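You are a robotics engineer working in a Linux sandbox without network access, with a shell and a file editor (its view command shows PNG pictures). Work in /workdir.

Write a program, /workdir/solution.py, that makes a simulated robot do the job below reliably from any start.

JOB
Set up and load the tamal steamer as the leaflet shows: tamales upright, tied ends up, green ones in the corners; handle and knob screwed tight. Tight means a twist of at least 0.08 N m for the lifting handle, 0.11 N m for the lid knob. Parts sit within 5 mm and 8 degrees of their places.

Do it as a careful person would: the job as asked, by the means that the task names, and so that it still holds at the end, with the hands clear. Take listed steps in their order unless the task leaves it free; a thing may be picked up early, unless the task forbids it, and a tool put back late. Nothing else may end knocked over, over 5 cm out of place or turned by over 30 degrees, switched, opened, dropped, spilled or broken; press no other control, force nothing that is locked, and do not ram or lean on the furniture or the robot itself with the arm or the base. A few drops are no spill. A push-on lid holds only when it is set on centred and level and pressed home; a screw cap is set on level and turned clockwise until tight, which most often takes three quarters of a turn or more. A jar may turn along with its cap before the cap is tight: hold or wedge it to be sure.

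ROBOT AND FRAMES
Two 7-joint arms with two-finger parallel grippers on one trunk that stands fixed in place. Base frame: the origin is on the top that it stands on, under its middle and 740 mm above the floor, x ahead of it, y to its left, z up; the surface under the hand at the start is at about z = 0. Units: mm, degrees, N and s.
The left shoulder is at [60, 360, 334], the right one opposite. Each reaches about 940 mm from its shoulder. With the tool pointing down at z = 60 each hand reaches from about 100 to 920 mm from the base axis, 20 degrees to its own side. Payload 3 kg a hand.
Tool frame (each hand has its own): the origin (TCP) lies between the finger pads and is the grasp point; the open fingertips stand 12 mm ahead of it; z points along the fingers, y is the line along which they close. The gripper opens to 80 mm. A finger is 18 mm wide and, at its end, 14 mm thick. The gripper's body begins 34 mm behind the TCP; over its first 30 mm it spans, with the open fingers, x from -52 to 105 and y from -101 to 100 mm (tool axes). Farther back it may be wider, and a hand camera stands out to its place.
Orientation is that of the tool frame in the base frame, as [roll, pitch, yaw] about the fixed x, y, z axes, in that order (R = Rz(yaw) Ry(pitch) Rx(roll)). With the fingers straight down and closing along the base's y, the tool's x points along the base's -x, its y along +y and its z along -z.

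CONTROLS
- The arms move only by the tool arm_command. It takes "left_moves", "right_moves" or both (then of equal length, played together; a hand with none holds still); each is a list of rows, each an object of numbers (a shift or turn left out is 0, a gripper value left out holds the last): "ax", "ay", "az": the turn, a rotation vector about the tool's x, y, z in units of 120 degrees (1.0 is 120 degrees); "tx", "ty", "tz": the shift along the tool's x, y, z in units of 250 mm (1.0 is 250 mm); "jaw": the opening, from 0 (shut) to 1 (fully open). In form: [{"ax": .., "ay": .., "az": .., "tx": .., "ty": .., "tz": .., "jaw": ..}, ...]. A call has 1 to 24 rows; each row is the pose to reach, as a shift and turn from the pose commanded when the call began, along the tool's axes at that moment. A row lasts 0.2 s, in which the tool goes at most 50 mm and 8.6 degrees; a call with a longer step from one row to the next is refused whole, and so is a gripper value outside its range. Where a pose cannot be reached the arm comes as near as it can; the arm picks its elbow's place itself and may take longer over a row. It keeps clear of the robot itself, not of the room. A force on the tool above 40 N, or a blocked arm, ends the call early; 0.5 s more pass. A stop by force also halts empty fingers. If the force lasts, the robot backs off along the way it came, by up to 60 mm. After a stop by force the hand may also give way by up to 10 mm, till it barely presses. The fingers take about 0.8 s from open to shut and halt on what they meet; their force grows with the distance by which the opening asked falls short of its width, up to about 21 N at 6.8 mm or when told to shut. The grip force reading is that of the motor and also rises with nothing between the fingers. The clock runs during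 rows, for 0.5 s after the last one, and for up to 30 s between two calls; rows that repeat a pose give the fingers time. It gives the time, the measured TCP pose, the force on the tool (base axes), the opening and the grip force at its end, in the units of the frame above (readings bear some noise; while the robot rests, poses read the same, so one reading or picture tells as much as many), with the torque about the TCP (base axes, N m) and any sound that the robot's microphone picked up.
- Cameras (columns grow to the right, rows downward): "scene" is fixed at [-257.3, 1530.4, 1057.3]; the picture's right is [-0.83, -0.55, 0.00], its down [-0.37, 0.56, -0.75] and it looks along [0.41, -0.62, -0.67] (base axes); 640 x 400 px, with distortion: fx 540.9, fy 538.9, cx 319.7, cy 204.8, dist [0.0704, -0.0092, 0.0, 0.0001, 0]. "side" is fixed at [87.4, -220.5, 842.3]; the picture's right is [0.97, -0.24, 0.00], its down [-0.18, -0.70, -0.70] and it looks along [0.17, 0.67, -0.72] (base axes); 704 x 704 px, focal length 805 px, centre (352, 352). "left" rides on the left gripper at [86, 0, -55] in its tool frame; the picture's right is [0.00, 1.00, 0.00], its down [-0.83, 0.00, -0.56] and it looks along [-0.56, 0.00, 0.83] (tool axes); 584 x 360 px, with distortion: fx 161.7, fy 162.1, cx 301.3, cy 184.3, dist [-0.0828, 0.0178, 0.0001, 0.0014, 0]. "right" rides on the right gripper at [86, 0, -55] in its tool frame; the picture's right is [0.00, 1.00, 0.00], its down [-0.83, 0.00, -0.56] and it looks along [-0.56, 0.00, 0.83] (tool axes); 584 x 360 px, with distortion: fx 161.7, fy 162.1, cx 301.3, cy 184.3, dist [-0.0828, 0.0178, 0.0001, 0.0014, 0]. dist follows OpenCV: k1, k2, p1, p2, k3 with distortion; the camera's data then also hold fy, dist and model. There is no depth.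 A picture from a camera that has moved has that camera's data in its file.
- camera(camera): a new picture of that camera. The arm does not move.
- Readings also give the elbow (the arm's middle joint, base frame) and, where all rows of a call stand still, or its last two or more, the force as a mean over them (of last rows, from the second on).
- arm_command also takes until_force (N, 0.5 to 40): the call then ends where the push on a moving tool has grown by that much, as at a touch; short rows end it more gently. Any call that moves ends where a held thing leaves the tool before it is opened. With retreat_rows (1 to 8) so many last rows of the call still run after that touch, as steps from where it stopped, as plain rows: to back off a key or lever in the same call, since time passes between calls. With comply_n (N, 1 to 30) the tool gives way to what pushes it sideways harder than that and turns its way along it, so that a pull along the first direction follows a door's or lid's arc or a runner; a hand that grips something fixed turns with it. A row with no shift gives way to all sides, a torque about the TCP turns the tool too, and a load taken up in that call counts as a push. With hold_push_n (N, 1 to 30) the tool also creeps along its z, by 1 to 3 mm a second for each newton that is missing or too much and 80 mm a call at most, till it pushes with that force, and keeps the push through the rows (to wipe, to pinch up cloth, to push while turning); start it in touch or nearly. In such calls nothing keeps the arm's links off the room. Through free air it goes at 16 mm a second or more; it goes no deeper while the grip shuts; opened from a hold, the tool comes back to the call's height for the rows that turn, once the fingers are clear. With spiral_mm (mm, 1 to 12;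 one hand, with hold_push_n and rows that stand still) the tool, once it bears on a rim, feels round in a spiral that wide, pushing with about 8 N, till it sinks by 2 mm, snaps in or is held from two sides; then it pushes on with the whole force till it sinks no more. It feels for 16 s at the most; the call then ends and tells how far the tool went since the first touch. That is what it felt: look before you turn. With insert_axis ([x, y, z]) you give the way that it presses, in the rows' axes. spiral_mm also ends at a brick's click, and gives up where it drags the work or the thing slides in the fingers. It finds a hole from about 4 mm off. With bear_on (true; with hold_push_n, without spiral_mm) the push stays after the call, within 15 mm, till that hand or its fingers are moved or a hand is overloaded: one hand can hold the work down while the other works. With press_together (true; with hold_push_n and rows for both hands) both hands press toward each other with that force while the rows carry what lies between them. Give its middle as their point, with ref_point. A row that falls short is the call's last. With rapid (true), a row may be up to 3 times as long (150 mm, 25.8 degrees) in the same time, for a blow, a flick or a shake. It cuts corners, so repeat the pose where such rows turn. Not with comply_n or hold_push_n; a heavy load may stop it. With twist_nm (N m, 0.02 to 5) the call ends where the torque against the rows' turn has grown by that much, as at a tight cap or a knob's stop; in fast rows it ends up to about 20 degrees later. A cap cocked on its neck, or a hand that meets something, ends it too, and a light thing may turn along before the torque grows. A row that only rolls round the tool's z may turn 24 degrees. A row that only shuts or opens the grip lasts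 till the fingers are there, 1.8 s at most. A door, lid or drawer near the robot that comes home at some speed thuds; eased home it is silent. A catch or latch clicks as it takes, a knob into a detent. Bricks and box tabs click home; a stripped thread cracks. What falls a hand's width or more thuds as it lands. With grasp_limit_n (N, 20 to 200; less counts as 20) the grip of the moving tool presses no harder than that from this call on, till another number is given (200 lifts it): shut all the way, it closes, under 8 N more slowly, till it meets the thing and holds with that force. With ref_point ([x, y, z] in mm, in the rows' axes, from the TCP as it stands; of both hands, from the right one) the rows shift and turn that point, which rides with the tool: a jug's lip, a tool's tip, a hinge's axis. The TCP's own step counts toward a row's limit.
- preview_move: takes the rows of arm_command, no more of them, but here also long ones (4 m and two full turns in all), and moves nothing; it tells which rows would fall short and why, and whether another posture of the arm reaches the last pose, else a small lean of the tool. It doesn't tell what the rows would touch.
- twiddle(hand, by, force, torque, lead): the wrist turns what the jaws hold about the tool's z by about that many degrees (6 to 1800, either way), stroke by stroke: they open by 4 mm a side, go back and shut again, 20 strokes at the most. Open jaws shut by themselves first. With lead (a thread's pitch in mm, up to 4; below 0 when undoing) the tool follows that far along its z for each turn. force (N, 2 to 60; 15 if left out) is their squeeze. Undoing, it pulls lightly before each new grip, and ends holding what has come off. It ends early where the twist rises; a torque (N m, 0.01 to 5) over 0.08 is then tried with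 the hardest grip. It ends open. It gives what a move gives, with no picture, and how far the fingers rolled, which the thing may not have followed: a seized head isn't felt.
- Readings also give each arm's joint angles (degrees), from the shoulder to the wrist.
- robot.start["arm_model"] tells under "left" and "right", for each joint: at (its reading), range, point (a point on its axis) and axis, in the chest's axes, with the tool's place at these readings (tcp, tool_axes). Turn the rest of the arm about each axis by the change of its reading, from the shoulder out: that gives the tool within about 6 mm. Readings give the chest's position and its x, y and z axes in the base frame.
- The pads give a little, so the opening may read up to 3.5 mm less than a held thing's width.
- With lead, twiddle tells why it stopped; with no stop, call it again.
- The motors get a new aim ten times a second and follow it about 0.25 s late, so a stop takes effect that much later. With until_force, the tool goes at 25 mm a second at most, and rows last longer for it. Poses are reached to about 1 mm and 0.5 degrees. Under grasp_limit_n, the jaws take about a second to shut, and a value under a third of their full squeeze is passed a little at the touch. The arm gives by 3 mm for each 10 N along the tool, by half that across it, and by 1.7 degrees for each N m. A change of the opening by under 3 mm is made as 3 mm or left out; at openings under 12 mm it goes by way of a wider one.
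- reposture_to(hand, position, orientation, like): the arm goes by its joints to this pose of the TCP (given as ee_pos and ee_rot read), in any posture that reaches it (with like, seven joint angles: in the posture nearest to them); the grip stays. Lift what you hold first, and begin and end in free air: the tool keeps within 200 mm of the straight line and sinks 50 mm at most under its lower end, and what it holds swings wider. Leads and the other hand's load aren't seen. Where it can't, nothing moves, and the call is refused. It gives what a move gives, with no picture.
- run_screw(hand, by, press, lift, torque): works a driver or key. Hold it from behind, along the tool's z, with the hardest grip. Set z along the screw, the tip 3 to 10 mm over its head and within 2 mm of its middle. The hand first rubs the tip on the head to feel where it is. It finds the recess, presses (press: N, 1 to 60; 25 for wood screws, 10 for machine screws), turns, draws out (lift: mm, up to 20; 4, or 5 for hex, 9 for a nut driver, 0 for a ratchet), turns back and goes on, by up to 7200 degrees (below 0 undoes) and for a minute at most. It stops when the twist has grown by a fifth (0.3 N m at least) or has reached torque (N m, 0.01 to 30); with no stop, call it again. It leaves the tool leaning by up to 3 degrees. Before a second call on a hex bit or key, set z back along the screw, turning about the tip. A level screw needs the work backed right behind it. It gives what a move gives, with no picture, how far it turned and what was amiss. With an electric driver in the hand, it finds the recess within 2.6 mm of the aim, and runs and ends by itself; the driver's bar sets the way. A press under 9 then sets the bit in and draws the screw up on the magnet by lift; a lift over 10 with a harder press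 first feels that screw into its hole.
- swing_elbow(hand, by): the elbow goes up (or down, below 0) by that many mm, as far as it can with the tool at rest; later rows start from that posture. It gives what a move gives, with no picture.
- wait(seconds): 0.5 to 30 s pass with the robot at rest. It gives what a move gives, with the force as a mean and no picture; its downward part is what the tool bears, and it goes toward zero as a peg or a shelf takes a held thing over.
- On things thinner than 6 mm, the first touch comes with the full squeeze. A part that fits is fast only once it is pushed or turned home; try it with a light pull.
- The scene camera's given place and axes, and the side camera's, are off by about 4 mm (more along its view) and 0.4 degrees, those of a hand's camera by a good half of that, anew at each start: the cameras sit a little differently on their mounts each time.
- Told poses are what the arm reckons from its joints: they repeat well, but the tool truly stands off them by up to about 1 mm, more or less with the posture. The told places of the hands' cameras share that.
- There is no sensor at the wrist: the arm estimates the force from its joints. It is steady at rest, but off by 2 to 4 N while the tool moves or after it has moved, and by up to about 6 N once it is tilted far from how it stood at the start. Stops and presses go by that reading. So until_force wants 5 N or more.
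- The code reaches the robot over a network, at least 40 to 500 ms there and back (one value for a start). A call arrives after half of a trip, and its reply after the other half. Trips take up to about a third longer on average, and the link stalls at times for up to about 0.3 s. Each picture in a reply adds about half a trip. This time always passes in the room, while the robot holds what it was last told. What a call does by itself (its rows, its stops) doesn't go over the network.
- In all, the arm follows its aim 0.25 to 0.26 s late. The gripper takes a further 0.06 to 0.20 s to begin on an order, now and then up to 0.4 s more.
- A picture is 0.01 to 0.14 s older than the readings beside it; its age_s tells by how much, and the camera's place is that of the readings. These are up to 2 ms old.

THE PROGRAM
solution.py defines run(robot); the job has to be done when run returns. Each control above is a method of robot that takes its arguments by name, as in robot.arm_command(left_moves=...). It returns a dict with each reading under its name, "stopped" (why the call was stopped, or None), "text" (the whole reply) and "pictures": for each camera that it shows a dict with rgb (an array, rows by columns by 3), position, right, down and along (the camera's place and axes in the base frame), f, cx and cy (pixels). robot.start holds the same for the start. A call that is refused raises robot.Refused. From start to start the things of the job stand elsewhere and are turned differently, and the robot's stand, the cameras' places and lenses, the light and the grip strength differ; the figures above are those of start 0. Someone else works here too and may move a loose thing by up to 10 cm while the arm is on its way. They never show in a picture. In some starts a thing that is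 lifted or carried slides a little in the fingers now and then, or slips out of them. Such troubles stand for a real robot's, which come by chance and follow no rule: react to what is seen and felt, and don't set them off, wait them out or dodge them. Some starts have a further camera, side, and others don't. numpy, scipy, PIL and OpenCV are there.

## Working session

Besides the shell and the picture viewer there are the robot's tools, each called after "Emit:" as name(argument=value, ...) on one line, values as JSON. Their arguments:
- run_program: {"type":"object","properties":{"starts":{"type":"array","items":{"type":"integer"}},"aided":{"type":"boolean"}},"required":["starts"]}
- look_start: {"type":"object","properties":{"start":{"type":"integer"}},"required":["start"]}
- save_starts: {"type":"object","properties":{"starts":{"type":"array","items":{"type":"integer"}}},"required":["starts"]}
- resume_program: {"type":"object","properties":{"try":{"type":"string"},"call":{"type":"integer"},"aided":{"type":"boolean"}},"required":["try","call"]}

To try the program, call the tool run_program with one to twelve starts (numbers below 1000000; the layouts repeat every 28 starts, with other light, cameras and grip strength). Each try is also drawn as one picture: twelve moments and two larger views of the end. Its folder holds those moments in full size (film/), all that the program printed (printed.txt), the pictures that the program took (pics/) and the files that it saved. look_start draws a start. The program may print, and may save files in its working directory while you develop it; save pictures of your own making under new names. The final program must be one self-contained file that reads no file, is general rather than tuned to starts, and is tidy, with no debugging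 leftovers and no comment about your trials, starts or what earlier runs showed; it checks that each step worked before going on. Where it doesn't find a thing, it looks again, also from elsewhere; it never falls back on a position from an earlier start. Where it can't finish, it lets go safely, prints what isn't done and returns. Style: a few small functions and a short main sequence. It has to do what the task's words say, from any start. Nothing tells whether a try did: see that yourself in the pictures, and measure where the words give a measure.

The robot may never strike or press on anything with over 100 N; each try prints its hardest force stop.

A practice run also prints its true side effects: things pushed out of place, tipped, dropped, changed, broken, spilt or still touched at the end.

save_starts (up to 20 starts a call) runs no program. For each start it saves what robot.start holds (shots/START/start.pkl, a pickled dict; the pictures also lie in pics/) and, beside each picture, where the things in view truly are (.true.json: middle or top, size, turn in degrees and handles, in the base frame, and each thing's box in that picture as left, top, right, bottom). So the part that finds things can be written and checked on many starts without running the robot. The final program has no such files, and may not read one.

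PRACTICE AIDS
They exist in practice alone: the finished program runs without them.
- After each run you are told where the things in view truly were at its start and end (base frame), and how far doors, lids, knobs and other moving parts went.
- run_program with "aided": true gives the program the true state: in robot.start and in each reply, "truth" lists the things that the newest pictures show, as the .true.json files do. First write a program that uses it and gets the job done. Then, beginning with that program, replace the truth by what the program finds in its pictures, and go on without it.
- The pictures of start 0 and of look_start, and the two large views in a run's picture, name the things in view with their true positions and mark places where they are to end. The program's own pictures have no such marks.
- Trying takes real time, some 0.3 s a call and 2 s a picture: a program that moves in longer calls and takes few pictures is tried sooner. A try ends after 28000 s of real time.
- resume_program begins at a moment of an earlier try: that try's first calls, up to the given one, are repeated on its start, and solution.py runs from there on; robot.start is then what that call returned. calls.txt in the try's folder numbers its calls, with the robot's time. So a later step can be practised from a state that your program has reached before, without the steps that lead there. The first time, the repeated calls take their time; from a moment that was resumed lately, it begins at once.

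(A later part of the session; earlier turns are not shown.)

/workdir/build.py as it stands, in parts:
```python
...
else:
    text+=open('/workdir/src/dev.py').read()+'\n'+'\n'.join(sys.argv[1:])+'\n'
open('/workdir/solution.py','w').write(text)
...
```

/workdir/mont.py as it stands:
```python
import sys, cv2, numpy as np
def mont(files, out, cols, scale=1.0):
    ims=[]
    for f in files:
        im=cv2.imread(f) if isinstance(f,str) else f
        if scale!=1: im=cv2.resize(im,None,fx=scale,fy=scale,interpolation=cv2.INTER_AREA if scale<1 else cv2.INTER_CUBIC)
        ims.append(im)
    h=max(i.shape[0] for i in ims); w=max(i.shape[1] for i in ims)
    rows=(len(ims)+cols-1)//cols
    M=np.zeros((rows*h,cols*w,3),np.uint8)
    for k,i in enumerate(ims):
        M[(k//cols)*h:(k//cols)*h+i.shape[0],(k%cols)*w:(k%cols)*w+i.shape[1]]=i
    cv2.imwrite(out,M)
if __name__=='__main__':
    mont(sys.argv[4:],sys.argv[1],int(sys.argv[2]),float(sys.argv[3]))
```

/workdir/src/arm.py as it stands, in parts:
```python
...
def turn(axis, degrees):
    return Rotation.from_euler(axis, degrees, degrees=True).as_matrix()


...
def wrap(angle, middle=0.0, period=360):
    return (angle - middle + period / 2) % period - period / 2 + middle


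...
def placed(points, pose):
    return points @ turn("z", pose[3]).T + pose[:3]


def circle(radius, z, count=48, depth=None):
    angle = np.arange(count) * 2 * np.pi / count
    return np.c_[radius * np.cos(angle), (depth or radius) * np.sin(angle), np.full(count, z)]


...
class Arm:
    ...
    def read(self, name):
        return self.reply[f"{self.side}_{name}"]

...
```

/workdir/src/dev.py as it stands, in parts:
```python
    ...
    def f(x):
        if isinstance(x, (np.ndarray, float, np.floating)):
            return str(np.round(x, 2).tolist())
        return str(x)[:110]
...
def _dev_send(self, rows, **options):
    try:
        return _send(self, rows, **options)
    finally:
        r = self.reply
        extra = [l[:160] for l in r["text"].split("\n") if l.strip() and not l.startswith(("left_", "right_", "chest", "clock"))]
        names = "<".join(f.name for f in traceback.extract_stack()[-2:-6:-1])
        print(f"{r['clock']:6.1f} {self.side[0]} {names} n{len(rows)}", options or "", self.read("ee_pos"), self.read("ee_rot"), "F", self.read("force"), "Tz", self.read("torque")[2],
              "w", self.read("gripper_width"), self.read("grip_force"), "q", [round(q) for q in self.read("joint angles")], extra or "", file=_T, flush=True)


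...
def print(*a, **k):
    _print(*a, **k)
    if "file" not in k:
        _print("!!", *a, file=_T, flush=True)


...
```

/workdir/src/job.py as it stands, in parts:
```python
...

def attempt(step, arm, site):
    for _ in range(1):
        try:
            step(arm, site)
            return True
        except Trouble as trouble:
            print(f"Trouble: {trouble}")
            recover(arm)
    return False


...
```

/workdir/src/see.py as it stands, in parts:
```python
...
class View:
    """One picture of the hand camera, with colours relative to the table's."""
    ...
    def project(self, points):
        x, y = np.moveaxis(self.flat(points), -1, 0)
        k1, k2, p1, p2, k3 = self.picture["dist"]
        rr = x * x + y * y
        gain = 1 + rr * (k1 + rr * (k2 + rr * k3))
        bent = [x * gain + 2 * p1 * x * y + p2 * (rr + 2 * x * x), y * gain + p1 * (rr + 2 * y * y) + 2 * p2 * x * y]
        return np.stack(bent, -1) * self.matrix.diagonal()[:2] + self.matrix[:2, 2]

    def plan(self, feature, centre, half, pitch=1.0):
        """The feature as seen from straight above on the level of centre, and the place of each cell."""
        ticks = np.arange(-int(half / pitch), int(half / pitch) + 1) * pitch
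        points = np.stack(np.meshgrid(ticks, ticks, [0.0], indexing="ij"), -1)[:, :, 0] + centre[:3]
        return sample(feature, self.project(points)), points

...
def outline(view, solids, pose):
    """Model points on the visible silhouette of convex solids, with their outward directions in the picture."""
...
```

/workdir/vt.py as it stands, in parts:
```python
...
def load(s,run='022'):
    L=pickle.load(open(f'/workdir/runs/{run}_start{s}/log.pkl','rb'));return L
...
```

```bash
cd /workdir && cut -c1-290 runs/023_start0/trace.txt | head -150
```

```text
   1.3 r move<rise<travel<park n3  [604.0, 85.8, 379.1] [180.0, -0.1, -180.0] F [-0.1, 0.5, -0.8] Tz 0.08 w 79.9 0.0 q [37, 28, 3, 72, -2, 80, 40] ["right joints allow a turn about the tool's z of: [80.0, -260.0]"]
   5.4 r move<travel<park<run n13  [420.5, -359.1, 380.7] [180.0, 0.0, -180.0] F [0.2, -0.1, -0.1] Tz 0.07 w 79.9 0.1 q [17, -37, -15, 145, -9, 71, 9] ["right joints allow a turn about the tool's z of: [180.0, -270.0]"]
== calibrate
   8.8 l move<travel<look_down<seek n13  [329.1, 758.9, 306.3] [-179.6, -33.9, 89.5] F [1.4, 0.7, 0.6] Tz 0.23 w 79.9 0.2 q [-17, -22, -36, 148, -62, 36, -97] ["left joints allow a turn about the tool's z of: [120.0, -220.0]"]
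   look 0
  11.6 l move<travel<close_in<calibrate n7  [175.3, 948.5, 210.0] [179.7, 0.0, 89.9] F [0.8, -0.4, 0.9] Tz -0.1 w 79.9 0.1 q [-31, 26, -51, 114, 26, 52, -186] ["left joints allow a turn about the tool's z of: [30.0, -330.0]"]
  13.0 l move<travel<close_in<calibrate n3  [174.5, 948.2, 104.0] [179.9, 0.1, 90.4] F [0.5, 1.8, 0.0] Tz -0.05 w 79.9 0.1 q [-38, 37, -42, 114, 37, 43, -192] ["left joints allow a turn about the tool's z of: [70.0, -330.0]"]
   look 1
  14.6 l move<travel<close_in<calibrate n1  [178.6, 944.4, 105.2] [179.9, 0.0, 89.8] F [0.4, 2.2, -0.2] Tz -0.18 w 79.9 0.1 q [-38, 36, -42, 115, 36, 42, -192] ["left joints allow a turn about the tool's z of: [80.0, -330.0]"]
   look 2
  16.3 l move<rise<travel<look_down n3  [178.3, 944.2, 209.8] [180.0, 0.0, 89.8] F [0.3, 0.4, -0.8] Tz -0.01 w 79.9 0.0 q [-30, 26, -52, 115, 26, 52, -186] ["left joints allow a turn about the tool's z of: [30.0, -330.0]"]
  19.7 l move<travel<look_down<calibrate n13  [220.0, 944.7, 209.7] [179.8, -34.3, -179.6] F [1.0, 1.3, -2.3] Tz -0.05 w 79.9 0.0 q [-7, 59, -74, 103, 25, 68, -87] ["left joints allow a turn about the tool's z of: [150.0, -220.0]"]
  21.0 l move<travel<look_down<calibrate n3  [219.3, 945.3, 121.8] [179.9, -34.3, -179.8] F [2.9, 0.3, 1.1] Tz -0.03 w 79.9 0.0 q [-11, 65, -67, 103, 30, 61, -85] ["left joints allow a turn about the tool's z of: [160.0, -220.0]"]
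   look 3
  24.7 l move<travel<calibrate<attempt n13  [179.0, 944.9, 105.1] [179.6, 0.2, 89.7] F [-0.7, 1.7, 0.5] Tz 0.1 w 79.9 0.0 q [-43, 34, -36, 116, 31, 40, -189] ["left joints allow a turn about the tool's z of: [80.0, -330.0]"]
   look 4
  30.6 l move<travel<calibrate<attempt n24  [179.0, 945.2, 105.1] [-180.0, 0.3, -89.9] F [0.7, 0.9, -0.6] Tz -0.01 w 79.9 0.0 q [-21, 52, -62, 113, 59, 55, -24] ["left joints allow a turn about the tool's z of: [260.0, -150.0]"]
   look 5
  34.1 l move<travel<calibrate<attempt n12  [178.6, 945.2, 105.3] [-180.0, -0.1, -179.9] F [0.2, -0.2, 0.7] Tz -0.02 w 79.9 0.0 q [-29, 42, -52, 114, 46, 47, -108] ["left joints allow a turn about the tool's z of: [170.0, -240.0]"]
   look 6
   # mount [-0.71, -1.2, 4.35, 0.43, -0.18, -0.03] 0.06
  36.0 l move<rise<travel<look_down n3  [179.0, 944.9, 210.1] [-180.0, -0.1, -179.9] F [2.5, -0.1, 0.8] Tz -0.11 w 79.9 0.1 q [-21, 33, -63, 114, 36, 56, -102] ["left joints allow a turn about the tool's z of: [120.0, -240.0]"]
  40.3 l move<travel<look_down<seek n18  [440.1, 299.5, 267.1] [179.6, -33.8, -179.8] F [-0.2, 1.6, -0.2] Tz -0.06 w 79.9 0.0 q [92, 56, -99, 126, 39, 106, -33] ["left joints allow a turn about the tool's z of: [210.0, -170.0]"]
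   look 7
== place_rack
  44.0 l move<travel<look_down<inspect n12  [359.1, 606.1, 209.2] [-180.0, -34.3, -90.1] F [-0.6, 0.6, 0.1] Tz -0.22 w 79.9 0.1 q [37, 54, -95, 134, 58, 103, -3] ["left joints allow a turn about the tool's z of: [230.0, -130.0]"]
  44.9 l move<travel<look_down<inspect n1  [359.7, 606.1, 175.6] [180.0, -34.4, -90.3] F [1.0, 0.8, 0.1] Tz -0.27 w 79.9 0.0 q [35, 54, -90, 135, 60, 100, -4] ["left joints allow a turn about the tool's z of: [230.0, -130.0]"]
   look 8
  46.6 l move<rise<straighten_elbow<inspect n3  [359.2, 606.1, 269.5] [-179.9, -33.7, -89.8] F [1.2, 2.0, -1.5] Tz -0.19 w 79.9 0.0 q [41, 52, -104, 131, 53, 109, 0] ["left joints allow a turn about the tool's z of: [230.0, -130.0]"]
   # rack in pot None [358.46, 552.31, 0.0, -11.13]
  55.9 l move<travel<look_down<seek n24  [330.6, 753.9, 304.1] [179.8, -34.0, 97.4] F [1.1, -1.0, -0.5] Tz -0.14 w 79.9 0.1 q [-31, -18, -21, 148, -55, 37, -93] ["left joints allow a turn about the tool's z of: [120.0, -220.0]"]
  56.8 l move<travel<look_down<seek n1  [329.6, 759.3, 305.9] [-180.0, -34.0, 90.0] F [-1.1, 0.3, -1.5] Tz -0.2 w 79.9 0.0 q [-31, -19, -24, 149, -56, 32, -100] ["left joints allow a turn about the tool's z of: [110.0, -300.0]"]
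   look 9
  60.9 l move<travel<close_in<place_rack n13  [177.7, 944.5, 208.4] [-179.8, 0.1, 179.9] F [2.3, -0.6, 0.3] Tz -0.11 w 40.1 0.0 q [-46, 20, -34, 115, 15, 49, -89] ["left joints allow a turn about the tool's z of: [130.0, -230.0]"]
  62.2 l move<travel<close_in<place_rack n3  [178.0, 944.8, 99.2] [-179.8, 0.1, 179.9] F [1.3, 0.3, -0.5] Tz -0.13 w 40.1 0.2 q [-51, 32, -28, 116, 24, 38, -94] ["left joints allow a turn about the tool's z of: [170.0, -230.0]"]
   look 10
  64.0 l move<travel<take<place_rack n1  [178.9, 943.4, 79.3] [-179.8, 0.1, 179.9] F [2.7, 1.6, 1.9] Tz -0.15 w 26.9 0.0 q [-52, 34, -26, 116, 25, 36, -95] ["left joints allow a turn about the tool's z of: [170.0, -230.0]"]
  65.8 l move<lower<grip<take n5 {'until_force': 10} [178.8, 943.6, 54.3] [-179.8, 0.1, 180.0] F [2.3, -0.2, 0.1] Tz -0.13 w 26.9 0.1 q [-54, 37, -24, 115, 27, 34, -96] ["left joints allow a turn about the tool's z of: [170.0, -240.0]"]
  67.2 l jaws<grip<take<place_rack n1  [178.6, 943.7, 54.5] [180.0, 0.0, 180.0] F [1.7, 0.1, 0.3] Tz -0.12 w 5.1 20.4 q [-54, 37, -24, 115, 27, 33, -96] ["left joints allow a turn about the tool's z of: [170.0, -240.0]"]
  68.8 l move<rise<travel<seat n4  [178.7, 943.8, 209.8] [180.0, -0.1, 180.0] F [0.4, 0.4, -2.1] Tz -0.03 w 5.1 21.2 q [-47, 19, -33, 116, 14, 49, -88] ["left joints allow a turn about the tool's z of: [130.0, -230.0]"]
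  72.5 l move<travel<seat<place_rack n11  [359.2, 552.6, 209.7] [180.0, -0.1, 180.0] F [2.1, 1.7, -0.8] Tz 0.04 w 5.1 21.4 q [-23, -22, -10, 162, -6, 40, -28] ["left joints allow a turn about the tool's z of: [220.0, -190.0]"]
  74.2 l move<travel<seat<place_rack n1  [359.8, 553.1, 175.9] [180.0, -0.1, 180.0] F [-1.1, -0.3, -1.1] Tz -0.02 w 5.1 20.9 q [-23, -16, -11, 163, -6, 33, -29] ["left joints allow a turn about the tool's z of: [220.0, -160.0]"]
  79.7 l move<lower<seat<place_rack n24 {'until_force': 6} [359.4, 552.2, 116.1] [180.0, 0.0, 180.0] F [2.3, -0.2, -0.3] Tz -0.3 w 5.1 21.2 q [-21, -4, -12, 164, -3, 20, -31] ["left joints allow a turn about the tool's z of: [180.0, -150.0]"]
  84.4 l move<lower<seat<place_rack n20 {'until_force': 6} [359.1, 552.3, 66.3] [180.0, -0.1, 180.0] F [2.1, 1.2, -0.9] Tz -0.2 w 5.1 20.9 q [-21, 7, -10, 163, 7, 10, -37] ["left joints allow a turn about the tool's z of: [220.0, -200.0]"]
  85.7 l jaws<release<place_rack<attempt n1  [358.9, 552.4, 65.6] [180.0, -0.1, 180.0] F [1.7, 1.1, 0.2] Tz -0.19 w 21.1 0.1 q [-21, 7, -10, 163, 7, 10, -38] ["left joints allow a turn about the tool's z of: [220.0, -200.0]"]
  87.2 l move<rise<travel<look_down n4  [358.5, 552.3, 210.0] [179.9, 0.0, 180.0] F [0.6, -1.1, -0.7] Tz -0.13 w 21.1 0.0 q [-22, -23, -12, 162, -7, 40, -27] ["left joints allow a turn about the tool's z of: [220.0, -190.0]"]
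  90.6 l move<travel<look_down<inspect n13  [359.0, 608.5, 210.0] [179.8, -33.9, -89.5] F [0.4, 1.8, 0.7] Tz -0.26 w 79.6 0.0 q [-33, -2, -16, 139, 22, 71, 28] ["left joints allow a turn about the tool's z of: [230.0, -90.0]"]
  91.5 l move<travel<look_down<inspect n1  [358.4, 607.4, 175.8] [179.9, -34.0, -89.8] F [0.6, 1.6, 0.2] Tz -0.1 w 79.6 0.1 q [-33, 3, -16, 140, 24, 67, 26] ["left joints allow a turn about the tool's z of: [230.0, -90.0]"]
   look 11
   # rack in pot [358.91, 552.85, 24.4, 69.83] [358.32, 552.53, 0.0, -11.1]
== fit_handle
  92.9 l move<rise<travel<look_down n1  [358.6, 607.6, 210.7] [-179.9, -33.8, -89.9] F [-0.4, 2.3, -0.2] Tz -0.28 w 79.6 0.1 q [-33, -2, -16, 139, 22, 71, 28] ["left joints allow a turn about the tool's z of: [230.0, -90.0]"]
  98.5 l move<travel<look_down<seek n24  [329.3, 759.9, 306.3] [-179.9, -33.9, 89.8] F [0.7, 1.0, 1.8] Tz 0.26 w 79.6 0.0 q [-31, -19, -23, 149, -56, 32, -100] ["left joints allow a turn about the tool's z of: [110.0, -300.0]"]
   look 12
 104.5 l move<travel<close_in<fit_handle n24  [201.1, 780.1, 212.7] [-179.6, -1.5, -97.1] F [0.9, 0.7, -0.6] Tz -0.04 w 49.6 0.0 q [-44, -7, -28, 146, -4, 42, 14] ["left joints allow a turn about the tool's z of: [260.0, -100.0]"]
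 105.4 l move<travel<close_in<fit_handle n1  [195.9, 780.6, 209.1] [180.0, -0.1, -90.2] F [-0.1, 1.5, -1.3] Tz -0.12 w 49.6 0.0 q [-45, -8, -28, 147, -6, 40, 22] ["left joints allow a turn about the tool's z of: [270.0, -100.0]"]
 106.8 l move<travel<close_in<fit_handle n3  [195.5, 781.7, 114.9] [-179.9, -0.1, -90.2] F [2.1, 1.3, 1.3] Tz -0.13 w 49.6 0.0 q [-44, 8, -27, 148, 9, 25, 11] ["left joints allow a turn about the tool's z of: [230.0, -140.0]"]
   look 13
 108.7 l move<travel<take<fit_handle n1  [195.0, 780.4, 92.4] [180.0, -0.1, -90.2] F [2.8, 1.0, 1.3] Tz -0.03 w 45.6 0.0 q [-45, 12, -25, 148, 14, 22, 8] ["left joints allow a turn about the tool's z of: [230.0, -140.0]"]
 110.4 l move<lower<grip<take n5 {'until_force': 10} [194.4, 780.9, 67.7] [-180.0, -0.1, -89.7] F [1.7, 1.1, 0.9] Tz -0.03 w 45.6 0.0 q [-48, 17, -21, 147, 19, 18, 4] ["left joints allow a turn about the tool's z of: [270.0, -150.0]"]
 111.7 l jaws<grip<take<fit_handle n1  [194.6, 780.8, 67.9] [-180.0, -0.1, -89.7] F [1.8, 1.7, 0.7] Tz -0.02 w 23.1 20.6 q [-47, 16, -21, 147, 19, 18, 4] ["left joints allow a turn about the tool's z of: [270.0, -150.0]"]
 113.3 l move<rise<travel<seat n4  [194.7, 779.4, 210.9] [-180.0, 0.1, -90.2] F [1.7, 1.3, 1.8] Tz -0.19 w 23.1 20.5 q [-42, -8, -31, 147, -7, 40, 23] ["left joints allow a turn about the tool's z of: [270.0, -100.0]"]
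 115.7 l move<travel<seat<fit_handle n8  [359.4, 552.5, 209.3] [-180.0, 0.1, -57.2] F [0.6, 1.3, 1.6] Tz -0.14 w 23.1 20.8 q [-34, -22, 1, 162, 0, 40, 90] ["left joints allow a turn about the tool's z of: [340.0, -70.0]"]
 117.0 l move<travel<seat<fit_handle n3  [359.4, 552.7, 126.5] [-179.9, 0.2, -57.2] F [0.5, 1.6, 1.2] Tz -0.14 w 23.1 21.6 q [-34, -7, 1, 164, 0, 22, 90] ["left joints allow a turn about the tool's z of: [310.0, -30.0]"]
 119.5 l move<lower<seat<fit_handle n8 {'until_force': 6} [359.6, 553.4, 113.2] [-179.9, 0.1, -57.2] F [0.3, 2.6, 1.2] Tz -0.03 w 22.8 21.2 q [-34, -4, 1, 164, 0, 19, 90] ["left joints allow a turn about the tool's z of: [300.0, -30.0]", "stopped in row 8 (left hand): the force on the tool
 120.8 l move<lower<seat<fit_handle n2 {'until_force': 6} [359.4, 553.3, 113.2] [-179.9, 0.1, -57.2] F [0.7, 2.7, 1.7] Tz -0.04 w 22.8 21.2 q [-34, -4, 1, 164, 0, 19, 90] ["left joints allow a turn about the tool's z of: [300.0, -30.0]", "stopped in row 2 (left hand): the force on the tool
 125.4 l screw_tight<fit_handle<attempt<attempt n15 {'hold_push_n': 10, 'twist_nm': 0.15} [359.6, 553.5, 112.4] [-179.9, 0.2, 77.9] F [1.0, 3.6, 0.0] Tz 0.05 w 23.1 20.6 q [-20, -3, -13, 164, -2, 20, -134] ["left joints allow a turn about the tool's z of: [70.0, -250.0]", 'stopped in row 1
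 126.5 l twist_felt<screw_tight<fit_handle<attempt n2 {'hold_push_n': 10} [359.8, 553.7, 112.4] [-179.9, 0.2, 74.3] F [-2.4, 0.7, 12.9] Tz -0.21 w 23.1 21.6 q [-20, -3, -13, 164, -2, 20, -137] ["left joints allow a turn about the tool's z of: [70.0, -250.0]"]
 127.6 l twist_felt<screw_tight<fit_handle<attempt n2 {'hold_push_n': 10} [359.9, 553.9, 112.4] [-179.9, 0.2, 70.3] F [-1.7, -0.1, 11.7] Tz -0.16 w 23.1 20.9 q [-20, -3, -14, 164, -2, 20, -141] ["left joints allow a turn about the tool's z of: [70.0, -260.0]"]
 128.8 l twist_felt<screw_tight<fit_handle<attempt n2 {'hold_push_n': 10} [360.4, 554.1, 112.5] [-179.9, 0.1, 66.3] F [-0.1, 0.7, 10.5] Tz -0.13 w 23.1 20.4 q [-20, -3, -14, 164, -2, 20, -145] ["left joints allow a turn about the tool's z of: [60.0, -260.0]"]
 130.0 l twist_felt<screw_tight<fit_handle<attempt n2 {'hold_push_n': 10} [360.4, 554.1, 112.4] [-180.0, 0.0, 62.2] F [1.2, 0.7, 12.0] Tz -0.12 w 23.1 20.8 q [-20, -3, -14, 164, -2, 19, -149] ["left joints allow a turn about the tool's z of: [60.0, -270.0]"]
 131.1 l twist_felt<screw_tight<fit_handle<attempt n2 {'hold_push_n': 10} [360.3, 554.1, 112.4] [-179.9, 0.1, 58.3] F [1.6, 2.3, 8.1] Tz -0.32 w 23.1 20.4 q [-19, -3, -14, 164, -2, 20, -153] ["left joints allow a turn about the tool's z of: [50.0, -270.0]"]
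 132.3 l twist_felt<screw_tight<fit_handle<attempt n2 {'hold_push_n': 10} [360.2, 554.2, 112.4] [-180.0, 0.0, 54.2] F [0.8, 2.0, 7.7] Tz -0.05 w 23.1 20.6 q [-19, -3, -14, 164, -3, 19, -157] ["left joints allow a turn about the tool's z of: [50.0, -270.0]"]
 133.2 l screw_tight<fit_handle<attempt<attempt n1  [359.9, 553.9, 112.4] [-179.9, 0.1, 54.2] F [1.0, 1.7, 0.7] Tz -0.06 w 23.1 21.5 q [-19, -3, -14, 164, -3, 20, -157] ["left joints allow a turn about the tool's z of: [50.0, -280.0]"]
 134.3 l jaws<release<screw_tight<fit_handle n1  [359.9, 553.8, 112.4] [-180.0, 0.1, 54.2] F [1.3, 1.3, -0.2] Tz -0.06 w 33.0 0.1 q [-19, -3, -14, 164, -3, 20, -157] ["left joints allow a turn about the tool's z of: [50.0, -280.0]"]
 135.5 l twist_felt<screw_tight<fit_handle<attempt n2  [359.9, 553.9, 112.3] [180.0, 0.0, 50.2] F [1.3, 1.9, 0.0] Tz -0.23 w 33.0 0.1 q [-19, -3, -15, 164, -3, 19, -161] ["left joints allow a turn about the tool's z of: [50.0, -280.0]"]
 136.7 l twist_felt<screw_tight<fit_handle<attempt n2  [359.9, 554.0, 112.1] [180.0, 0.0, 46.2] F [2.6, 2.0, 0.6] Tz -0.06 w 33.0 0.0 q [-19, -3, -15, 164, -3, 19, -165] ["left joints allow a turn about the tool's z of: [40.0, -280.0]"]
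 137.8 l twist_felt<screw_tight<fit_handle<attempt n2  [360.2, 553.5, 112.1] [180.0, 0.0, 42.1] F [2.7, 1.1, 0.6] Tz -0.13 w 33.0 0.1 q [-18, -3, -15, 164, -3, 19, -169] ["left joints allow a turn about the tool's z of: [40.0, -290.0]"]
 138.9 l twist_felt<screw_tight<fit_handle<attempt n2  [360.2, 553.6, 112.0] [-180.0, 0.0, 38.0] F [2.9, 0.0, 1.0] Tz -0.07 w 33.0 0.0 q [-18, -3, -16, 164, -3, 19, -173] ["left joints allow a turn about the tool's z of: [30.0, -290.0]"]
 140.0 l twist_felt<screw_tight<fit_handle<attempt n2  [360.2, 553.5, 111.9] [-180.0, 0.0, 33.9] F [3.1, 1.2, 0.6] Tz -0.1 w 33.0 0.1 q [-18, -3, -16, 164, -3, 19, -177] ["left joints allow a turn about the tool's z of: [30.0, -300.0]"]
 141.2 l twist_felt<screw_tight<fit_handle<attempt n2  [360.2, 553.5, 111.8] [-180.0, 0.0, 30.2] F [2.3, 1.3, -0.4] Tz -0.08 w 33.0 0.0 q [-17, -3, -16, 164, -3, 19, -181] ["left joints allow a turn about the tool's z of: [30.0, -300.0]"]
   # stroke stopped in row 15 (left hand): the torque grew by the amount asked; the commanded pose is now the measured one -0.16 -0.11 [360.2, 553.5, 111.8] -149.8
 146.7 l move<screw_tight<fit_handle<attempt n24  [359.7, 553.6, 111.7] [180.0, 0.0, -152.8] F [2.3, -0.6, 0.1] Tz -0.16 w 33.0 0.1 q [-27, -3, -7, 164, -1, 19, -5] ["left joints allow a turn about the tool's z of: [200.0, -120.0]"]
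< truncated lines 85-89 >
... [-19, -3, -15, 164, -2, 19, -141] ["left joints allow a turn about the tool's z of: [60.0, -260.0]"]
 160.5 l twist_felt<screw_tight<fit_handle<attempt n2 {'hold_push_n': 10} [360.5, 554.5, 111.4] [180.0, 0.0, 65.8] F [-2.2, -2.6, 9.2] Tz 0.09 w 23.8 20.9 q [-19, -3, -15, 164, -2, 19, -146] ["left joints allow a turn about the tool's z of: [60.0, -260.0]"]
 161.6 l twist_felt<screw_tight<fit_handle<attempt n2 {'hold_push_n': 10} [360.5, 554.5, 111.4] [179.9, 0.0, 61.9] F [-0.3, -1.7, 9.1] Tz -0.16 w 23.8 21.2 q [-18, -3, -15, 164, -2, 19, -149] ["left joints allow a turn about the tool's z of: [60.0, -270.0]"]
 162.9 l twist_felt<screw_tight<fit_handle<attempt n2 {'hold_push_n': 10} [360.7, 554.7, 111.1] [179.9, -0.1, 57.8] F [-0.5, -1.4, 9.9] Tz -0.04 w 23.8 20.7 q [-18, -3, -15, 164, -2, 19, -154] ["left joints allow a turn about the tool's z of: [50.0, -270.0]"]
 164.0 l twist_felt<screw_tight<fit_handle<attempt n2 {'hold_push_n': 10} [360.7, 554.7, 111.1] [179.9, 0.0, 53.7] F [0.3, -0.2, 11.3] Tz -0.11 w 23.8 20.7 q [-18, -3, -16, 164, -2, 19, -158] ["left joints allow a turn about the tool's z of: [50.0, -270.0]"]
 164.9 l screw_tight<fit_handle<attempt<attempt n1  [360.4, 554.6, 111.1] [-180.0, 0.0, 53.6] F [2.3, 1.7, 3.6] Tz -0.09 w 23.8 20.8 q [-18, -3, -16, 164, -2, 19, -158] ["left joints allow a turn about the tool's z of: [50.0, -280.0]"]
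 166.0 l jaws<release<screw_tight<fit_handle n1  [359.9, 554.5, 110.4] [180.0, 0.1, 53.7] F [1.5, 0.6, 0.8] Tz -0.04 w 34.0 0.1 q [-18, -3, -16, 164, -2, 19, -158] ["left joints allow a turn about the tool's z of: [50.0, -280.0]"]
 167.2 l twist_felt<screw_tight<fit_handle<attempt n2  [360.1, 554.5, 110.5] [180.0, 0.1, 49.9] F [0.6, 0.2, 1.0] Tz -0.15 w 34.0 0.1 q [-18, -3, -16, 164, -2, 19, -162] ["left joints allow a turn about the tool's z of: [50.0, -280.0]"]
 168.3 l twist_felt<screw_tight<fit_handle<attempt n2  [360.1, 554.4, 110.4] [180.0, 0.1, 45.7] F [1.3, 1.2, -0.7] Tz 0.07 w 34.0 0.0 q [-18, -3, -16, 164, -2, 19, -166] ["left joints allow a turn about the tool's z of: [40.0, -280.0]"]
 169.4 l twist_felt<screw_tight<fit_handle<attempt n2  [360.1, 554.4, 110.4] [-180.0, 0.1, 41.9] F [1.2, 0.9, -0.5] Tz 0.02 w 34.0 0.1 q [-17, -3, -16, 164, -2, 19, -169] ["left joints allow a turn about the tool's z of: [40.0, -290.0]"]
 170.5 l twist_felt<screw_tight<fit_handle<attempt n2  [360.0, 554.5, 110.3] [179.9, 0.1, 37.9] F [1.6, 1.0, -0.7] Tz -0.29 w 34.0 0.0 q [-17, -3, -16, 164, -2, 19, -173] ["left joints allow a turn about the tool's z of: [30.0, -290.0]"]
 171.7 l twist_felt<screw_tight<fit_handle<attempt n2  [359.9, 554.6, 110.2] [179.9, 0.1, 33.6] F [2.3, 1.2, -0.9] Tz -0.21 w 34.0 0.1 q [-17, -3, -17, 164, -2, 19, -178] ["left joints allow a turn about the tool's z of: [30.0, -300.0]"]
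 172.8 l twist_felt<screw_tight<fit_handle<attempt n2  [359.8, 554.6, 110.6] [179.9, 0.1, 29.6] F [3.4, 0.5, -0.8] Tz -0.18 w 34.0 0.0 q [-16, -3, -17, 164, -2, 19, -182] ["left joints allow a turn about the tool's z of: [30.0, -300.0]"]
   # stroke stopped in row 15 (left hand): the torque grew by the amount asked; the commanded pose is now the measured one -0.11 -0.12 [359.8, 554.6, 110.6] -150.4
 178.4 l move<screw_tight<fit_handle<attempt n24  [359.9, 553.8, 110.5] [-180.0, 0.0, -152.7] F [-1.7, 2.2, 1.5] Tz -0.08 w 34.0 0.0 q [-25, -3, -8, 164, -1, 19, -5] ["left joints allow a turn about the tool's z of: [200.0, -120.0]"]
 181.7 l move<screw_tight<fit_handle<attempt n13  [359.7, 553.5, 110.7] [179.8, 0.3, -57.0] F [1.1, -0.4, 0.3] Tz 0.15 w 34.0 0.1 q [-30, -3, -3, 164, -1, 19, 91] ["left joints allow a turn about the tool's z of: [300.0, -30.0]"]
 182.8 l jaws<screw_tight<fit_handle<attempt n1  [359.8, 553.5, 110.7] [179.9, 0.3, -57.1] F [1.3, -0.8, 0.3] Tz 0.2 w 23.8 21.0 q [-30, -3, -3, 164, -1, 19, 91] ["left joints allow a turn about the tool's z of: [300.0, -30.0]"]
 186.5 l screw_tight<fit_handle<attempt<attempt n15 {'hold_push_n': 10, 'twist_nm': 0.15} [360.3, 553.9, 110.0] [179.9, 0.0, 77.9] F [0.0, 1.3, 10.3] Tz -0.14 w 23.8 21.4 q [-19, -3, -15, 164, -2, 19, -134] ["left joints allow a turn about the tool's z of: [70.0, -250.0]"]
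 187.5 l screw_tight<fit_handle<attempt<attempt n1  [360.1, 553.7, 110.0] [179.8, -0.1, 77.9] F [2.2, 2.1, 2.6] Tz -0.14 w 23.8 21.1 q [-19, -3, -15, 164, -2, 19, -134] ["left joints allow a turn about the tool's z of: [70.0, -250.0]"]
 188.6 l jaws<release<screw_tight<fit_handle n1  [359.2, 553.2, 108.8] [179.8, -0.1, 77.9] F [0.8, 1.5, 0.5] Tz -0.05 w 34.0 0.1 q [-19, -3, -15, 164, -2, 18, -134] ["left joints allow a turn about the tool's z of: [70.0, -250.0]"]
   # stroke None None None [359.2, 553.2, 108.8] -102.1
 194.2 l move<screw_tight<fit_handle<attempt n24  [359.6, 553.5, 109.4] [179.6, -0.3, -102.1] F [1.2, 0.5, -0.1] Tz -0.35 w 34.0 0.0 q [-27, -3, -6, 164, -1, 19, 46] ["left joints allow a turn about the tool's z of: [250.0, -70.0]"]
 196.1 l move<screw_tight<fit_handle<attempt n6  [359.6, 553.4, 109.2] [179.8, 0.2, -57.1] F [0.4, 2.4, 1.1] Tz -0.19 w 34.0 0.1 q [-29, -3, -4, 164, -1, 19, 91] ["left joints allow a turn about the tool's z of: [300.0, -30.0]"]
 197.4 l jaws<screw_tight<fit_handle<attempt n1  [359.6, 553.4, 109.2] [179.9, 0.1, -57.3] F [0.7, 2.3, 1.0] Tz -0.21 w 23.5 21.1 q [-29, -3, -4, 164, -1, 19, 91] ["left joints allow a turn about the tool's z of: [300.0, -30.0]"]
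 198.5 l screw_tight<fit_handle<attempt<attempt n15 {'hold_push_n': 10, 'twist_nm': 0.15} [359.6, 553.5, 109.2] [179.9, 0.1, -64.3] F [-1.0, 0.3, 0.6] Tz -0.05 w 23.5 21.2 q [-28, -3, -5, 164, -1, 19, 84] ["left joints allow a turn about the tool's z of: [290.0, -30.0]", 'stopped in row 2 
 199.6 l twist_felt<screw_tight<fit_handle<attempt n2 {'hold_push_n': 10} [359.8, 553.5, 109.2] [179.8, 0.1, -68.4] F [-4.2, -1.4, 13.2] Tz -0.19 w 23.5 20.8 q [-28, -3, -5, 164, -1, 19, 80] ["left joints allow a turn about the tool's z of: [290.0, -40.0]"]
 200.7 l twist_felt<screw_tight<fit_handle<attempt n2 {'hold_push_n': 10} [359.8, 553.5, 109.2] [179.9, 0.1, -72.4] F [-3.2, -1.0, 11.1] Tz -0.11 w 23.5 20.6 q [-28, -3, -5, 164, -1, 19, 76] ["left joints allow a turn about the tool's z of: [280.0, -40.0]"]
 201.8 l twist_felt<screw_tight<fit_handle<attempt n2 {'hold_push_n': 10} [359.8, 553.5, 109.1] [179.9, 0.1, -76.3] F [-3.5, 0.5, 7.2] Tz -0.01 w 23.5 21.9 q [-28, -3, -6, 164, -1, 19, 72] ["left joints allow a turn about the tool's z of: [280.0, -40.0]"]
 203.0 l twist_felt<screw_tight<fit_handle<attempt n2 {'hold_push_n': 10} [359.8, 553.6, 109.1] [179.9, 0.1, -80.5] F [-4.2, 0.1, 8.8] Tz -0.06 w 23.5 21.3 q [-27, -3, -6, 164, -1, 19, 68] ["left joints allow a turn about the tool's z of: [270.0, -50.0]"]
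 204.1 l twist_felt<screw_tight<fit_handle<attempt n2 {'hold_push_n': 10} [359.9, 553.6, 109.1] [179.9, 0.2, -84.3] F [-4.3, -1.6, 11.3] Tz 0.02 w 23.5 20.7 q [-27, -3, -6, 164, -1, 19, 64] ["left joints allow a turn about the tool's z of: [270.0, -50.0]"]
 205.2 l twist_felt<screw_tight<fit_handle<attempt n2 {'hold_push_n': 10} [360.0, 553.7, 109.1] [-180.0, 0.2, -88.3] F [-2.6, -1.1, 10.8] Tz -0.02 w 23.5 21.4 q [-27, -3, -6, 164, -1, 19, 60] ["left joints allow a turn about the tool's z of: [270.0, -60.0]"]
 206.2 l screw_tight<fit_handle<attempt<attempt n1  [359.8, 553.6, 109.1] [-180.0, 0.2, -88.3] F [0.7, 0.8, 3.4] Tz -0.12 w 23.5 21.1 q [-27, -3, -6, 164, -1, 18, 60] ["left joints allow a turn about the tool's z of: [270.0, -60.0]"]
 207.3 l jaws<release<screw_tight<fit_handle n1  [360.0, 553.6, 107.8] [-180.0, 0.2, -88.3] F [0.4, 1.1, -0.4] Tz -0.08 w 33.7 0.0 q [-27, -2, -6, 164, -1, 18, 60] ["left joints allow a turn about the tool's z of: [270.0, -60.0]"]
 208.4 l twist_felt<screw_tight<fit_handle<attempt n2  [360.0, 553.7, 107.9] [180.0, 0.2, -92.5] F [-0.6, 2.1, -1.6] Tz -0.22 w 33.7 0.1 q [-27, -2, -6, 164, -1, 18, 56] ["left joints allow a turn about the tool's z of: [260.0, -60.0]"]
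 209.6 l twist_felt<screw_tight<fit_handle<attempt n2  [359.9, 553.7, 107.8] [179.9, 0.1, -96.6] F [-0.3, 2.2, -0.9] Tz -0.03 w 33.7 0.1 q [-27, -2, -6, 164, -1, 18, 52] ["left joints allow a turn about the tool's z of: [260.0, -60.0]"]
 210.7 l twist_felt<screw_tight<fit_handle<attempt n2  [359.8, 553.6, 108.0] [179.9, 0.1, -100.4] F [0.2, 2.3, -0.3] Tz -0.24 w 33.7 0.1 q [-26, -2, -7, 164, -1, 18, 48] ["left joints allow a turn about the tool's z of: [260.0, -70.0]"]
 211.8 l twist_felt<screw_tight<fit_handle<attempt n2  [359.8, 553.6, 108.0] [179.9, 0.1, -104.7] F [-1.2, 1.2, 0.7] Tz -0.2 w 33.7 0.1 q [-26, -2, -7, 164, -1, 18, 44] ["left joints allow a turn about the tool's z of: [250.0, -70.0]"]
 213.0 l twist_felt<screw_tight<fit_handle<attempt n2  [359.8, 553.6, 107.9] [179.9, 0.1, -108.3] F [-1.3, 0.3, 1.1] Tz -0.08 w 33.7 0.0 q [-26, -2, -7, 164, -1, 18, 40] ["left joints allow a turn about the tool's z of: [250.0, -80.0]"]
 214.2 l twist_felt<screw_tight<fit_handle<attempt n2  [359.8, 553.7, 107.9] [179.9, 0.1, -112.5] F [-0.9, 1.4, 0.4] Tz -0.07 w 33.7 0.0 q [-26, -2, -7, 164, -2, 18, 36] ["left joints allow a turn about the tool's z of: [240.0, -80.0]"]
   # stroke stopped in row 2 (left hand): the torque grew by the amount asked; the commanded pose is now the measured one -0.06 -0.14 [359.8, 553.7, 107.9] 67.5
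 216.5 l move<screw_tight<fit_handle<attempt n8  [359.3, 553.4, 108.5] [179.8, -0.2, -57.0] F [1.8, 1.1, 1.8] Tz -0.21 w 33.7 0.0 q [-28, -3, -5, 164, 0, 19, 90] ["left joints allow a turn about the tool's z of: [300.0, -30.0]"]
 217.7 l jaws<screw_tight<fit_handle<attempt n1  [359.3, 553.4, 108.6] [179.9, -0.2, -57.2] F [2.0, 1.4, 2.4] Tz -0.2 w 23.8 21.3 q [-28, -3, -5, 164, 0, 19, 90] ["left joints allow a turn about the tool's z of: [300.0, -30.0]"]
 218.8 l screw_tight<fit_handle<attempt<attempt n15 {'hold_push_n': 10, 'twist_nm': 0.15} [359.2, 553.4, 108.5] [179.9, -0.2, -61.0] F [0.2, 0.9, 0.2] Tz 0.03 w 23.8 20.6 q [-28, -3, -5, 164, 0, 19, 86] ["left joints allow a turn about the tool's z of: [290.0, -30.0]", 'stopped in row 2 (l
 219.9 l twist_felt<screw_tight<fit_handle<attempt n2 {'hold_push_n': 10} [359.4, 553.5, 108.5] [179.9, -0.2, -64.9] F [-4.3, -3.0, 15.2] Tz -0.17 w 23.8 20.9 q [-27, -3, -6, 164, 0, 19, 82] ["left joints allow a turn about the tool's z of: [290.0, -30.0]"]
 221.0 l twist_felt<screw_tight<fit_handle<attempt n2 {'hold_push_n': 10} [359.4, 553.5, 108.5] [179.9, -0.3, -69.0] F [-0.9, -2.2, 8.9] Tz -0.27 w 23.8 21.5 q [-27, -3, -6, 164, 0, 19, 78] ["left joints allow a turn about the tool's z of: [280.0, -40.0]"]
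 222.2 l twist_felt<screw_tight<fit_handle<attempt n2 {'hold_push_n': 10} [359.5, 553.5, 108.5] [179.9, -0.2, -72.9] F [-1.1, -0.9, 9.0] Tz -0.15 w 23.8 21.6 q [-27, -3, -6, 164, 0, 19, 74] ["left joints allow a turn about the tool's z of: [280.0, -40.0]"]
 223.3 l twist_felt<screw_tight<fit_handle<attempt n2 {'hold_push_n': 10} [359.5, 553.6, 108.4] [-180.0, -0.2, -76.9] F [-2.7, -2.0, 12.3] Tz -0.39 w 23.8 21.6 q [-27, -3, -6, 164, 0, 19, 70] ["left joints allow a turn about the tool's z of: [280.0, -50.0]"]
 224.4 l twist_felt<screw_tight<fit_handle<attempt n2 {'hold_push_n': 10} [359.5, 553.6, 108.4] [-180.0, -0.2, -80.9] F [-1.7, -1.6, 9.3] Tz -0.17 w 23.8 21.5 q [-27, -3, -6, 164, 0, 19, 66] ["left joints allow a turn about the tool's z of: [270.0, -50.0]"]
 225.6 l twist_felt<screw_tight<fit_handle<attempt n2 {'hold_push_n': 10} [359.7, 553.7, 108.4] [-180.0, -0.2, -85.0] F [-2.8, -0.5, 8.5] Tz -0.17 w 23.8 21.3 q [-26, -2, -6, 164, 0, 19, 62] ["left joints allow a turn about the tool's z of: [270.0, -50.0]"]
 226.5 l screw_tight<fit_handle<attempt<attempt n1  [359.5, 553.5, 108.4] [-179.9, -0.2, -85.0] F [0.8, 2.1, 2.8] Tz -0.14 w 23.8 21.0 q [-26, -3, -6, 164, 0, 18, 62] ["left joints allow a turn about the tool's z of: [270.0, -50.0]"]
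 227.6 l jaws<release<screw_tight<fit_handle n1  [359.3, 553.4, 108.1] [-179.9, -0.2, -85.0] F [-0.4, 1.4, 0.2] Tz -0.15 w 34.0 0.1 q [-27, -3, -6, 164, 0, 18, 62] ["left joints allow a turn about the tool's z of: [270.0, -50.0]"]
 228.8 l twist_felt<screw_tight<fit_handle<attempt n2  [359.3, 553.5, 108.2] [-179.9, -0.2, -89.2] F [-1.0, 1.3, 0.6] Tz -0.13 w 34.0 0.0 q [-26, -3, -7, 164, 0, 18, 58] ["left joints allow a turn about the tool's z of: [270.0, -60.0]"]
 229.9 l twist_felt<screw_tight<fit_handle<attempt n2  [359.3, 553.5, 108.1] [-179.9, -0.2, -92.9] F [0.4, 0.8, 0.0] Tz -0.15 w 34.0 0.1 q [-26, -3, -7, 164, 0, 18, 54] ["left joints allow a turn about the tool's z of: [260.0, -60.0]"]
 231.0 l twist_felt<screw_tight<fit_handle<attempt n2  [359.3, 553.5, 108.1] [-179.8, -0.2, -97.0] F [0.5, 1.2, 0.1] Tz -0.18 w 34.0 0.1 q [-26, -3, -7, 164, 0, 18, 50] ["left joints allow a turn about the tool's z of: [260.0, -70.0]"]
 232.1 l twist_felt<screw_tight<fit_handle<attempt n2  [359.3, 553.6, 108.0] [-179.8, -0.2, -101.2] F [0.5, 1.2, 0.1] Tz -0.27 w 34.0 0.1 q [-26, -2, -7, 164, 0, 18, 46] ["left joints allow a turn about the tool's z of: [250.0, -70.0]"]
 233.3 l twist_felt<screw_tight<fit_handle<attempt n2  [359.3, 553.6, 108.0] [-179.8, -0.2, -104.9] F [0.3, 0.2, 0.6] Tz 0.15 w 34.0 0.1 q [-26, -2, -8, 164, 0, 18, 42] ["left joints allow a turn about the tool's z of: [250.0, -70.0]"]
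 234.5 l twist_felt<screw_tight<fit_handle<attempt n2  [359.0, 553.7, 108.0] [-179.8, -0.2, -109.3] F [-0.6, 1.0, 1.6] Tz -0.01 w 34.0 0.1 q [-25, -2, -8, 164, 0, 18, 38] ["left joints allow a turn about the tool's z of: [250.0, -80.0]"]
   # stroke stopped in row 2 (left hand): the torque grew by the amount asked; the commanded pose is now the measured one -0.22 -0.1 [359.0, 553.7, 108.0] 70.7
 236.6 l move<screw_tight<fit_handle<attempt n7  [359.2, 552.9, 107.8] [179.6, 0.0, -56.6] F [-0.2, -0.7, 1.2] Tz -0.11 w 34.0 0.1 q [-28, -2, -5, 164, -1, 19, 91] ["left joints allow a turn about the tool's z of: [300.0, -30.0]"]
 237.7 l jaws<screw_tight<fit_handle<attempt n1  [359.4, 552.7, 108.3] [179.7, 0.0, -56.8] F [-0.3, -0.8, 1.4] Tz -0.11 w 24.1 21.3 q [-28, -3, -5, 164, -1, 19, 91] ["left joints allow a turn about the tool's z of: [300.0, -30.0]"]
 240.6 l screw_tight<fit_handle<attempt<attempt n15 {'hold_push_n': 10, 'twist_nm': 0.15} [359.8, 553.6, 108.1] [179.9, 0.1, -163.7] F [2.3, 0.7, 2.0] Tz -0.17 w 24.1 21.2 q [-23, -2, -10, 164, -2, 18, -15] ["left joints allow a turn about the tool's z of: [190.0, -130.0]", 'stopped in row
 241.7 l twist_felt<screw_tight<fit_handle<attempt n2 {'hold_push_n': 10} [359.9, 553.7, 108.1] [179.9, 0.1, -167.7] F [-1.7, -0.7, 10.1] Tz 0.09 w 24.1 21.2 q [-23, -2, -10, 164, -2, 18, -20] ["left joints allow a turn about the tool's z of: [190.0, -140.0]"]
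 242.8 l twist_felt<screw_tight<fit_handle<attempt n2 {'hold_push_n': 10} [359.9, 553.7, 108.1] [179.9, 0.1, -171.9] F [-2.1, -1.4, 9.8] Tz -0.1 w 24.1 21.2 q [-23, -2, -11, 164, -2, 18, -24] ["left joints allow a turn about the tool's z of: [180.0, -140.0]"]
```

```bash
cd /workdir && python3 - <<'EOF'
d=open('src/dev.py').read()
a=d.index('        extra = [');b=d.index('def attempt(step')
d=d[:a]+'''        extra = [l[:110] for l in r["text"].split("\\n") if l.strip() and not l.startswith(("left", "right", "chest", "clock"))]
        names = "<".join([f.name for f in traceback.extract_stack()[-2:-7:-1] if f.name not in ("move", "attempt", "run", "rise")][:2])
        j = lambda v: ",".join(map(str, v))
        print(f"{r['clock']:.0f} {self.side[0]} {names} n{len(rows)}", j(self.read("ee_pos")), f"y{wrap(self.read('ee_rot')[2]+180):.0f} l{-self.read('ee_rot')[1]:.0f}", "F", j(self.read("force")), "T", self.read("torque")[2],
              "w", self.read("gripper_width"), self.read("grip_force"), "q", j([round(q) for q in self.read("joint angles")]), *extra, file=_T, flush=True)


'''+d[b:]
open('src/dev.py','w').write(d)
EOF
cat > lg.py <<'EOF'
import pickle,glob,numpy as np,cv2,sys
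exec(open('/workdir/src/arm.py').read());exec(open('/workdir/src/see.py').read())
note=print
exec(open('/workdir/src/job.py').read())
from mont import mont
np.set_printoptions(suppress=True,precision=2,linewidth=200)
def log(run,s=None):
    d=glob.glob(f'/workdir/runs/{int(run):03d}_start{"*" if s is None else s}')[0];return pickle.load(open(d+'/log.pkl','rb'))
def V(e):
    p=dict(e['pic']);p['rgb']=cv2.imdecode(e['png'],1)
    return View(p,(np.array(e['pos'],float),turn('xyz',e['rot'])),e['width'],e['mount'],e['table'])
def img(v,scale=1.5): return cv2.resize(np.ascontiguousarray(v.picture['rgb'][:,:,::-1]),None,fx=scale,fy=scale,interpolation=cv2.INTER_CUBIC)
def tr(e,n): return sorted([t for t in e['truth'] if n in t['name']],key=lambda t:t['centre'][1])
def rect(v,c,half,pitch):
    ch=[v.plan(np.float32(np.asarray(v.picture['rgb'])[:,:,k]),np.array(c,float),half,pitch)[0] for k in (2,1,0)]
    return np.uint8(np.clip(np.dstack(ch),0,255))
def draw(v,solids,pose,scale=3,pad=25,crop=True):
    im=img(v,scale);p,n=outline(v,solids,pose);px=v.project(placed(p,pose))
    for q in px[::2]: cv2.circle(im,tuple(np.int32(np.round((q+.5)*scale-.5))),1,(0,255,255),-1)
    if crop and len(px):
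        lo=np.maximum(px.min(0)-pad,0)*scale;hi=(px.max(0)+pad)*scale
        im=im[int(lo[1]):int(hi[1]),int(lo[0]):int(hi[0])]
    return im
if __name__=='__main__':
    run,s=sys.argv[1].split('_');L=log(run,s);ks=[int(k) for k in sys.argv[2:]]
    mont([img(V(L[k]),1.5 if len(ks)<3 else 1) for k in ks],'v/a.png',1 if len(ks)<3 else 2)
EOF
grep -n "#\|look \|==" runs/023_start0/trace.txt | tail -22 | cut -c1-60,130-200; python3 lg.py 23_0 -3 -1
```

```text
25:== place_rack
28:   look 8
30:   # rack in pot None [358.46, 552.31, 0.0, -11.13]
33:   look 9
36:   look 10
49:   look 11
50:   # rack in pot [358.91, 552.85, 24.4, 69.83] [358.32, 5
51:== fit_handle
54:   look 12
58:   look 13
82:   # stroke stopped in row 15 (left hand): the torque gre16 -0.11 [360.2, 553.5, 111.8] -149.8
101:   # stroke stopped in row 15 (left hand): the torque gr.11 -0.12 [359.8, 554.6, 110.6] -150.4
108:   # stroke None None None [359.2, 553.2, 108.8] -102.1
127:   # stroke stopped in row 2 (left hand): the torque gre06 -0.14 [359.8, 553.7, 107.9] 67.5
145:   # stroke stopped in row 2 (left hand): the torque gre22 -0.1 [359.0, 553.7, 108.0] 70.7
163:   # stroke stopped in row 8 (left hand): the torque gre06 -0.11 [359.5, 553.7, 107.8] -31.8
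181:   # stroke stopped in row 4 (left hand): the torque gre -0.14 [359.8, 553.6, 107.0] 39.3
185:   look 14
186:== place_divider{'silver': True, 'side': -1}
189:   look 15
192:   look 16
193:   # plate None
```

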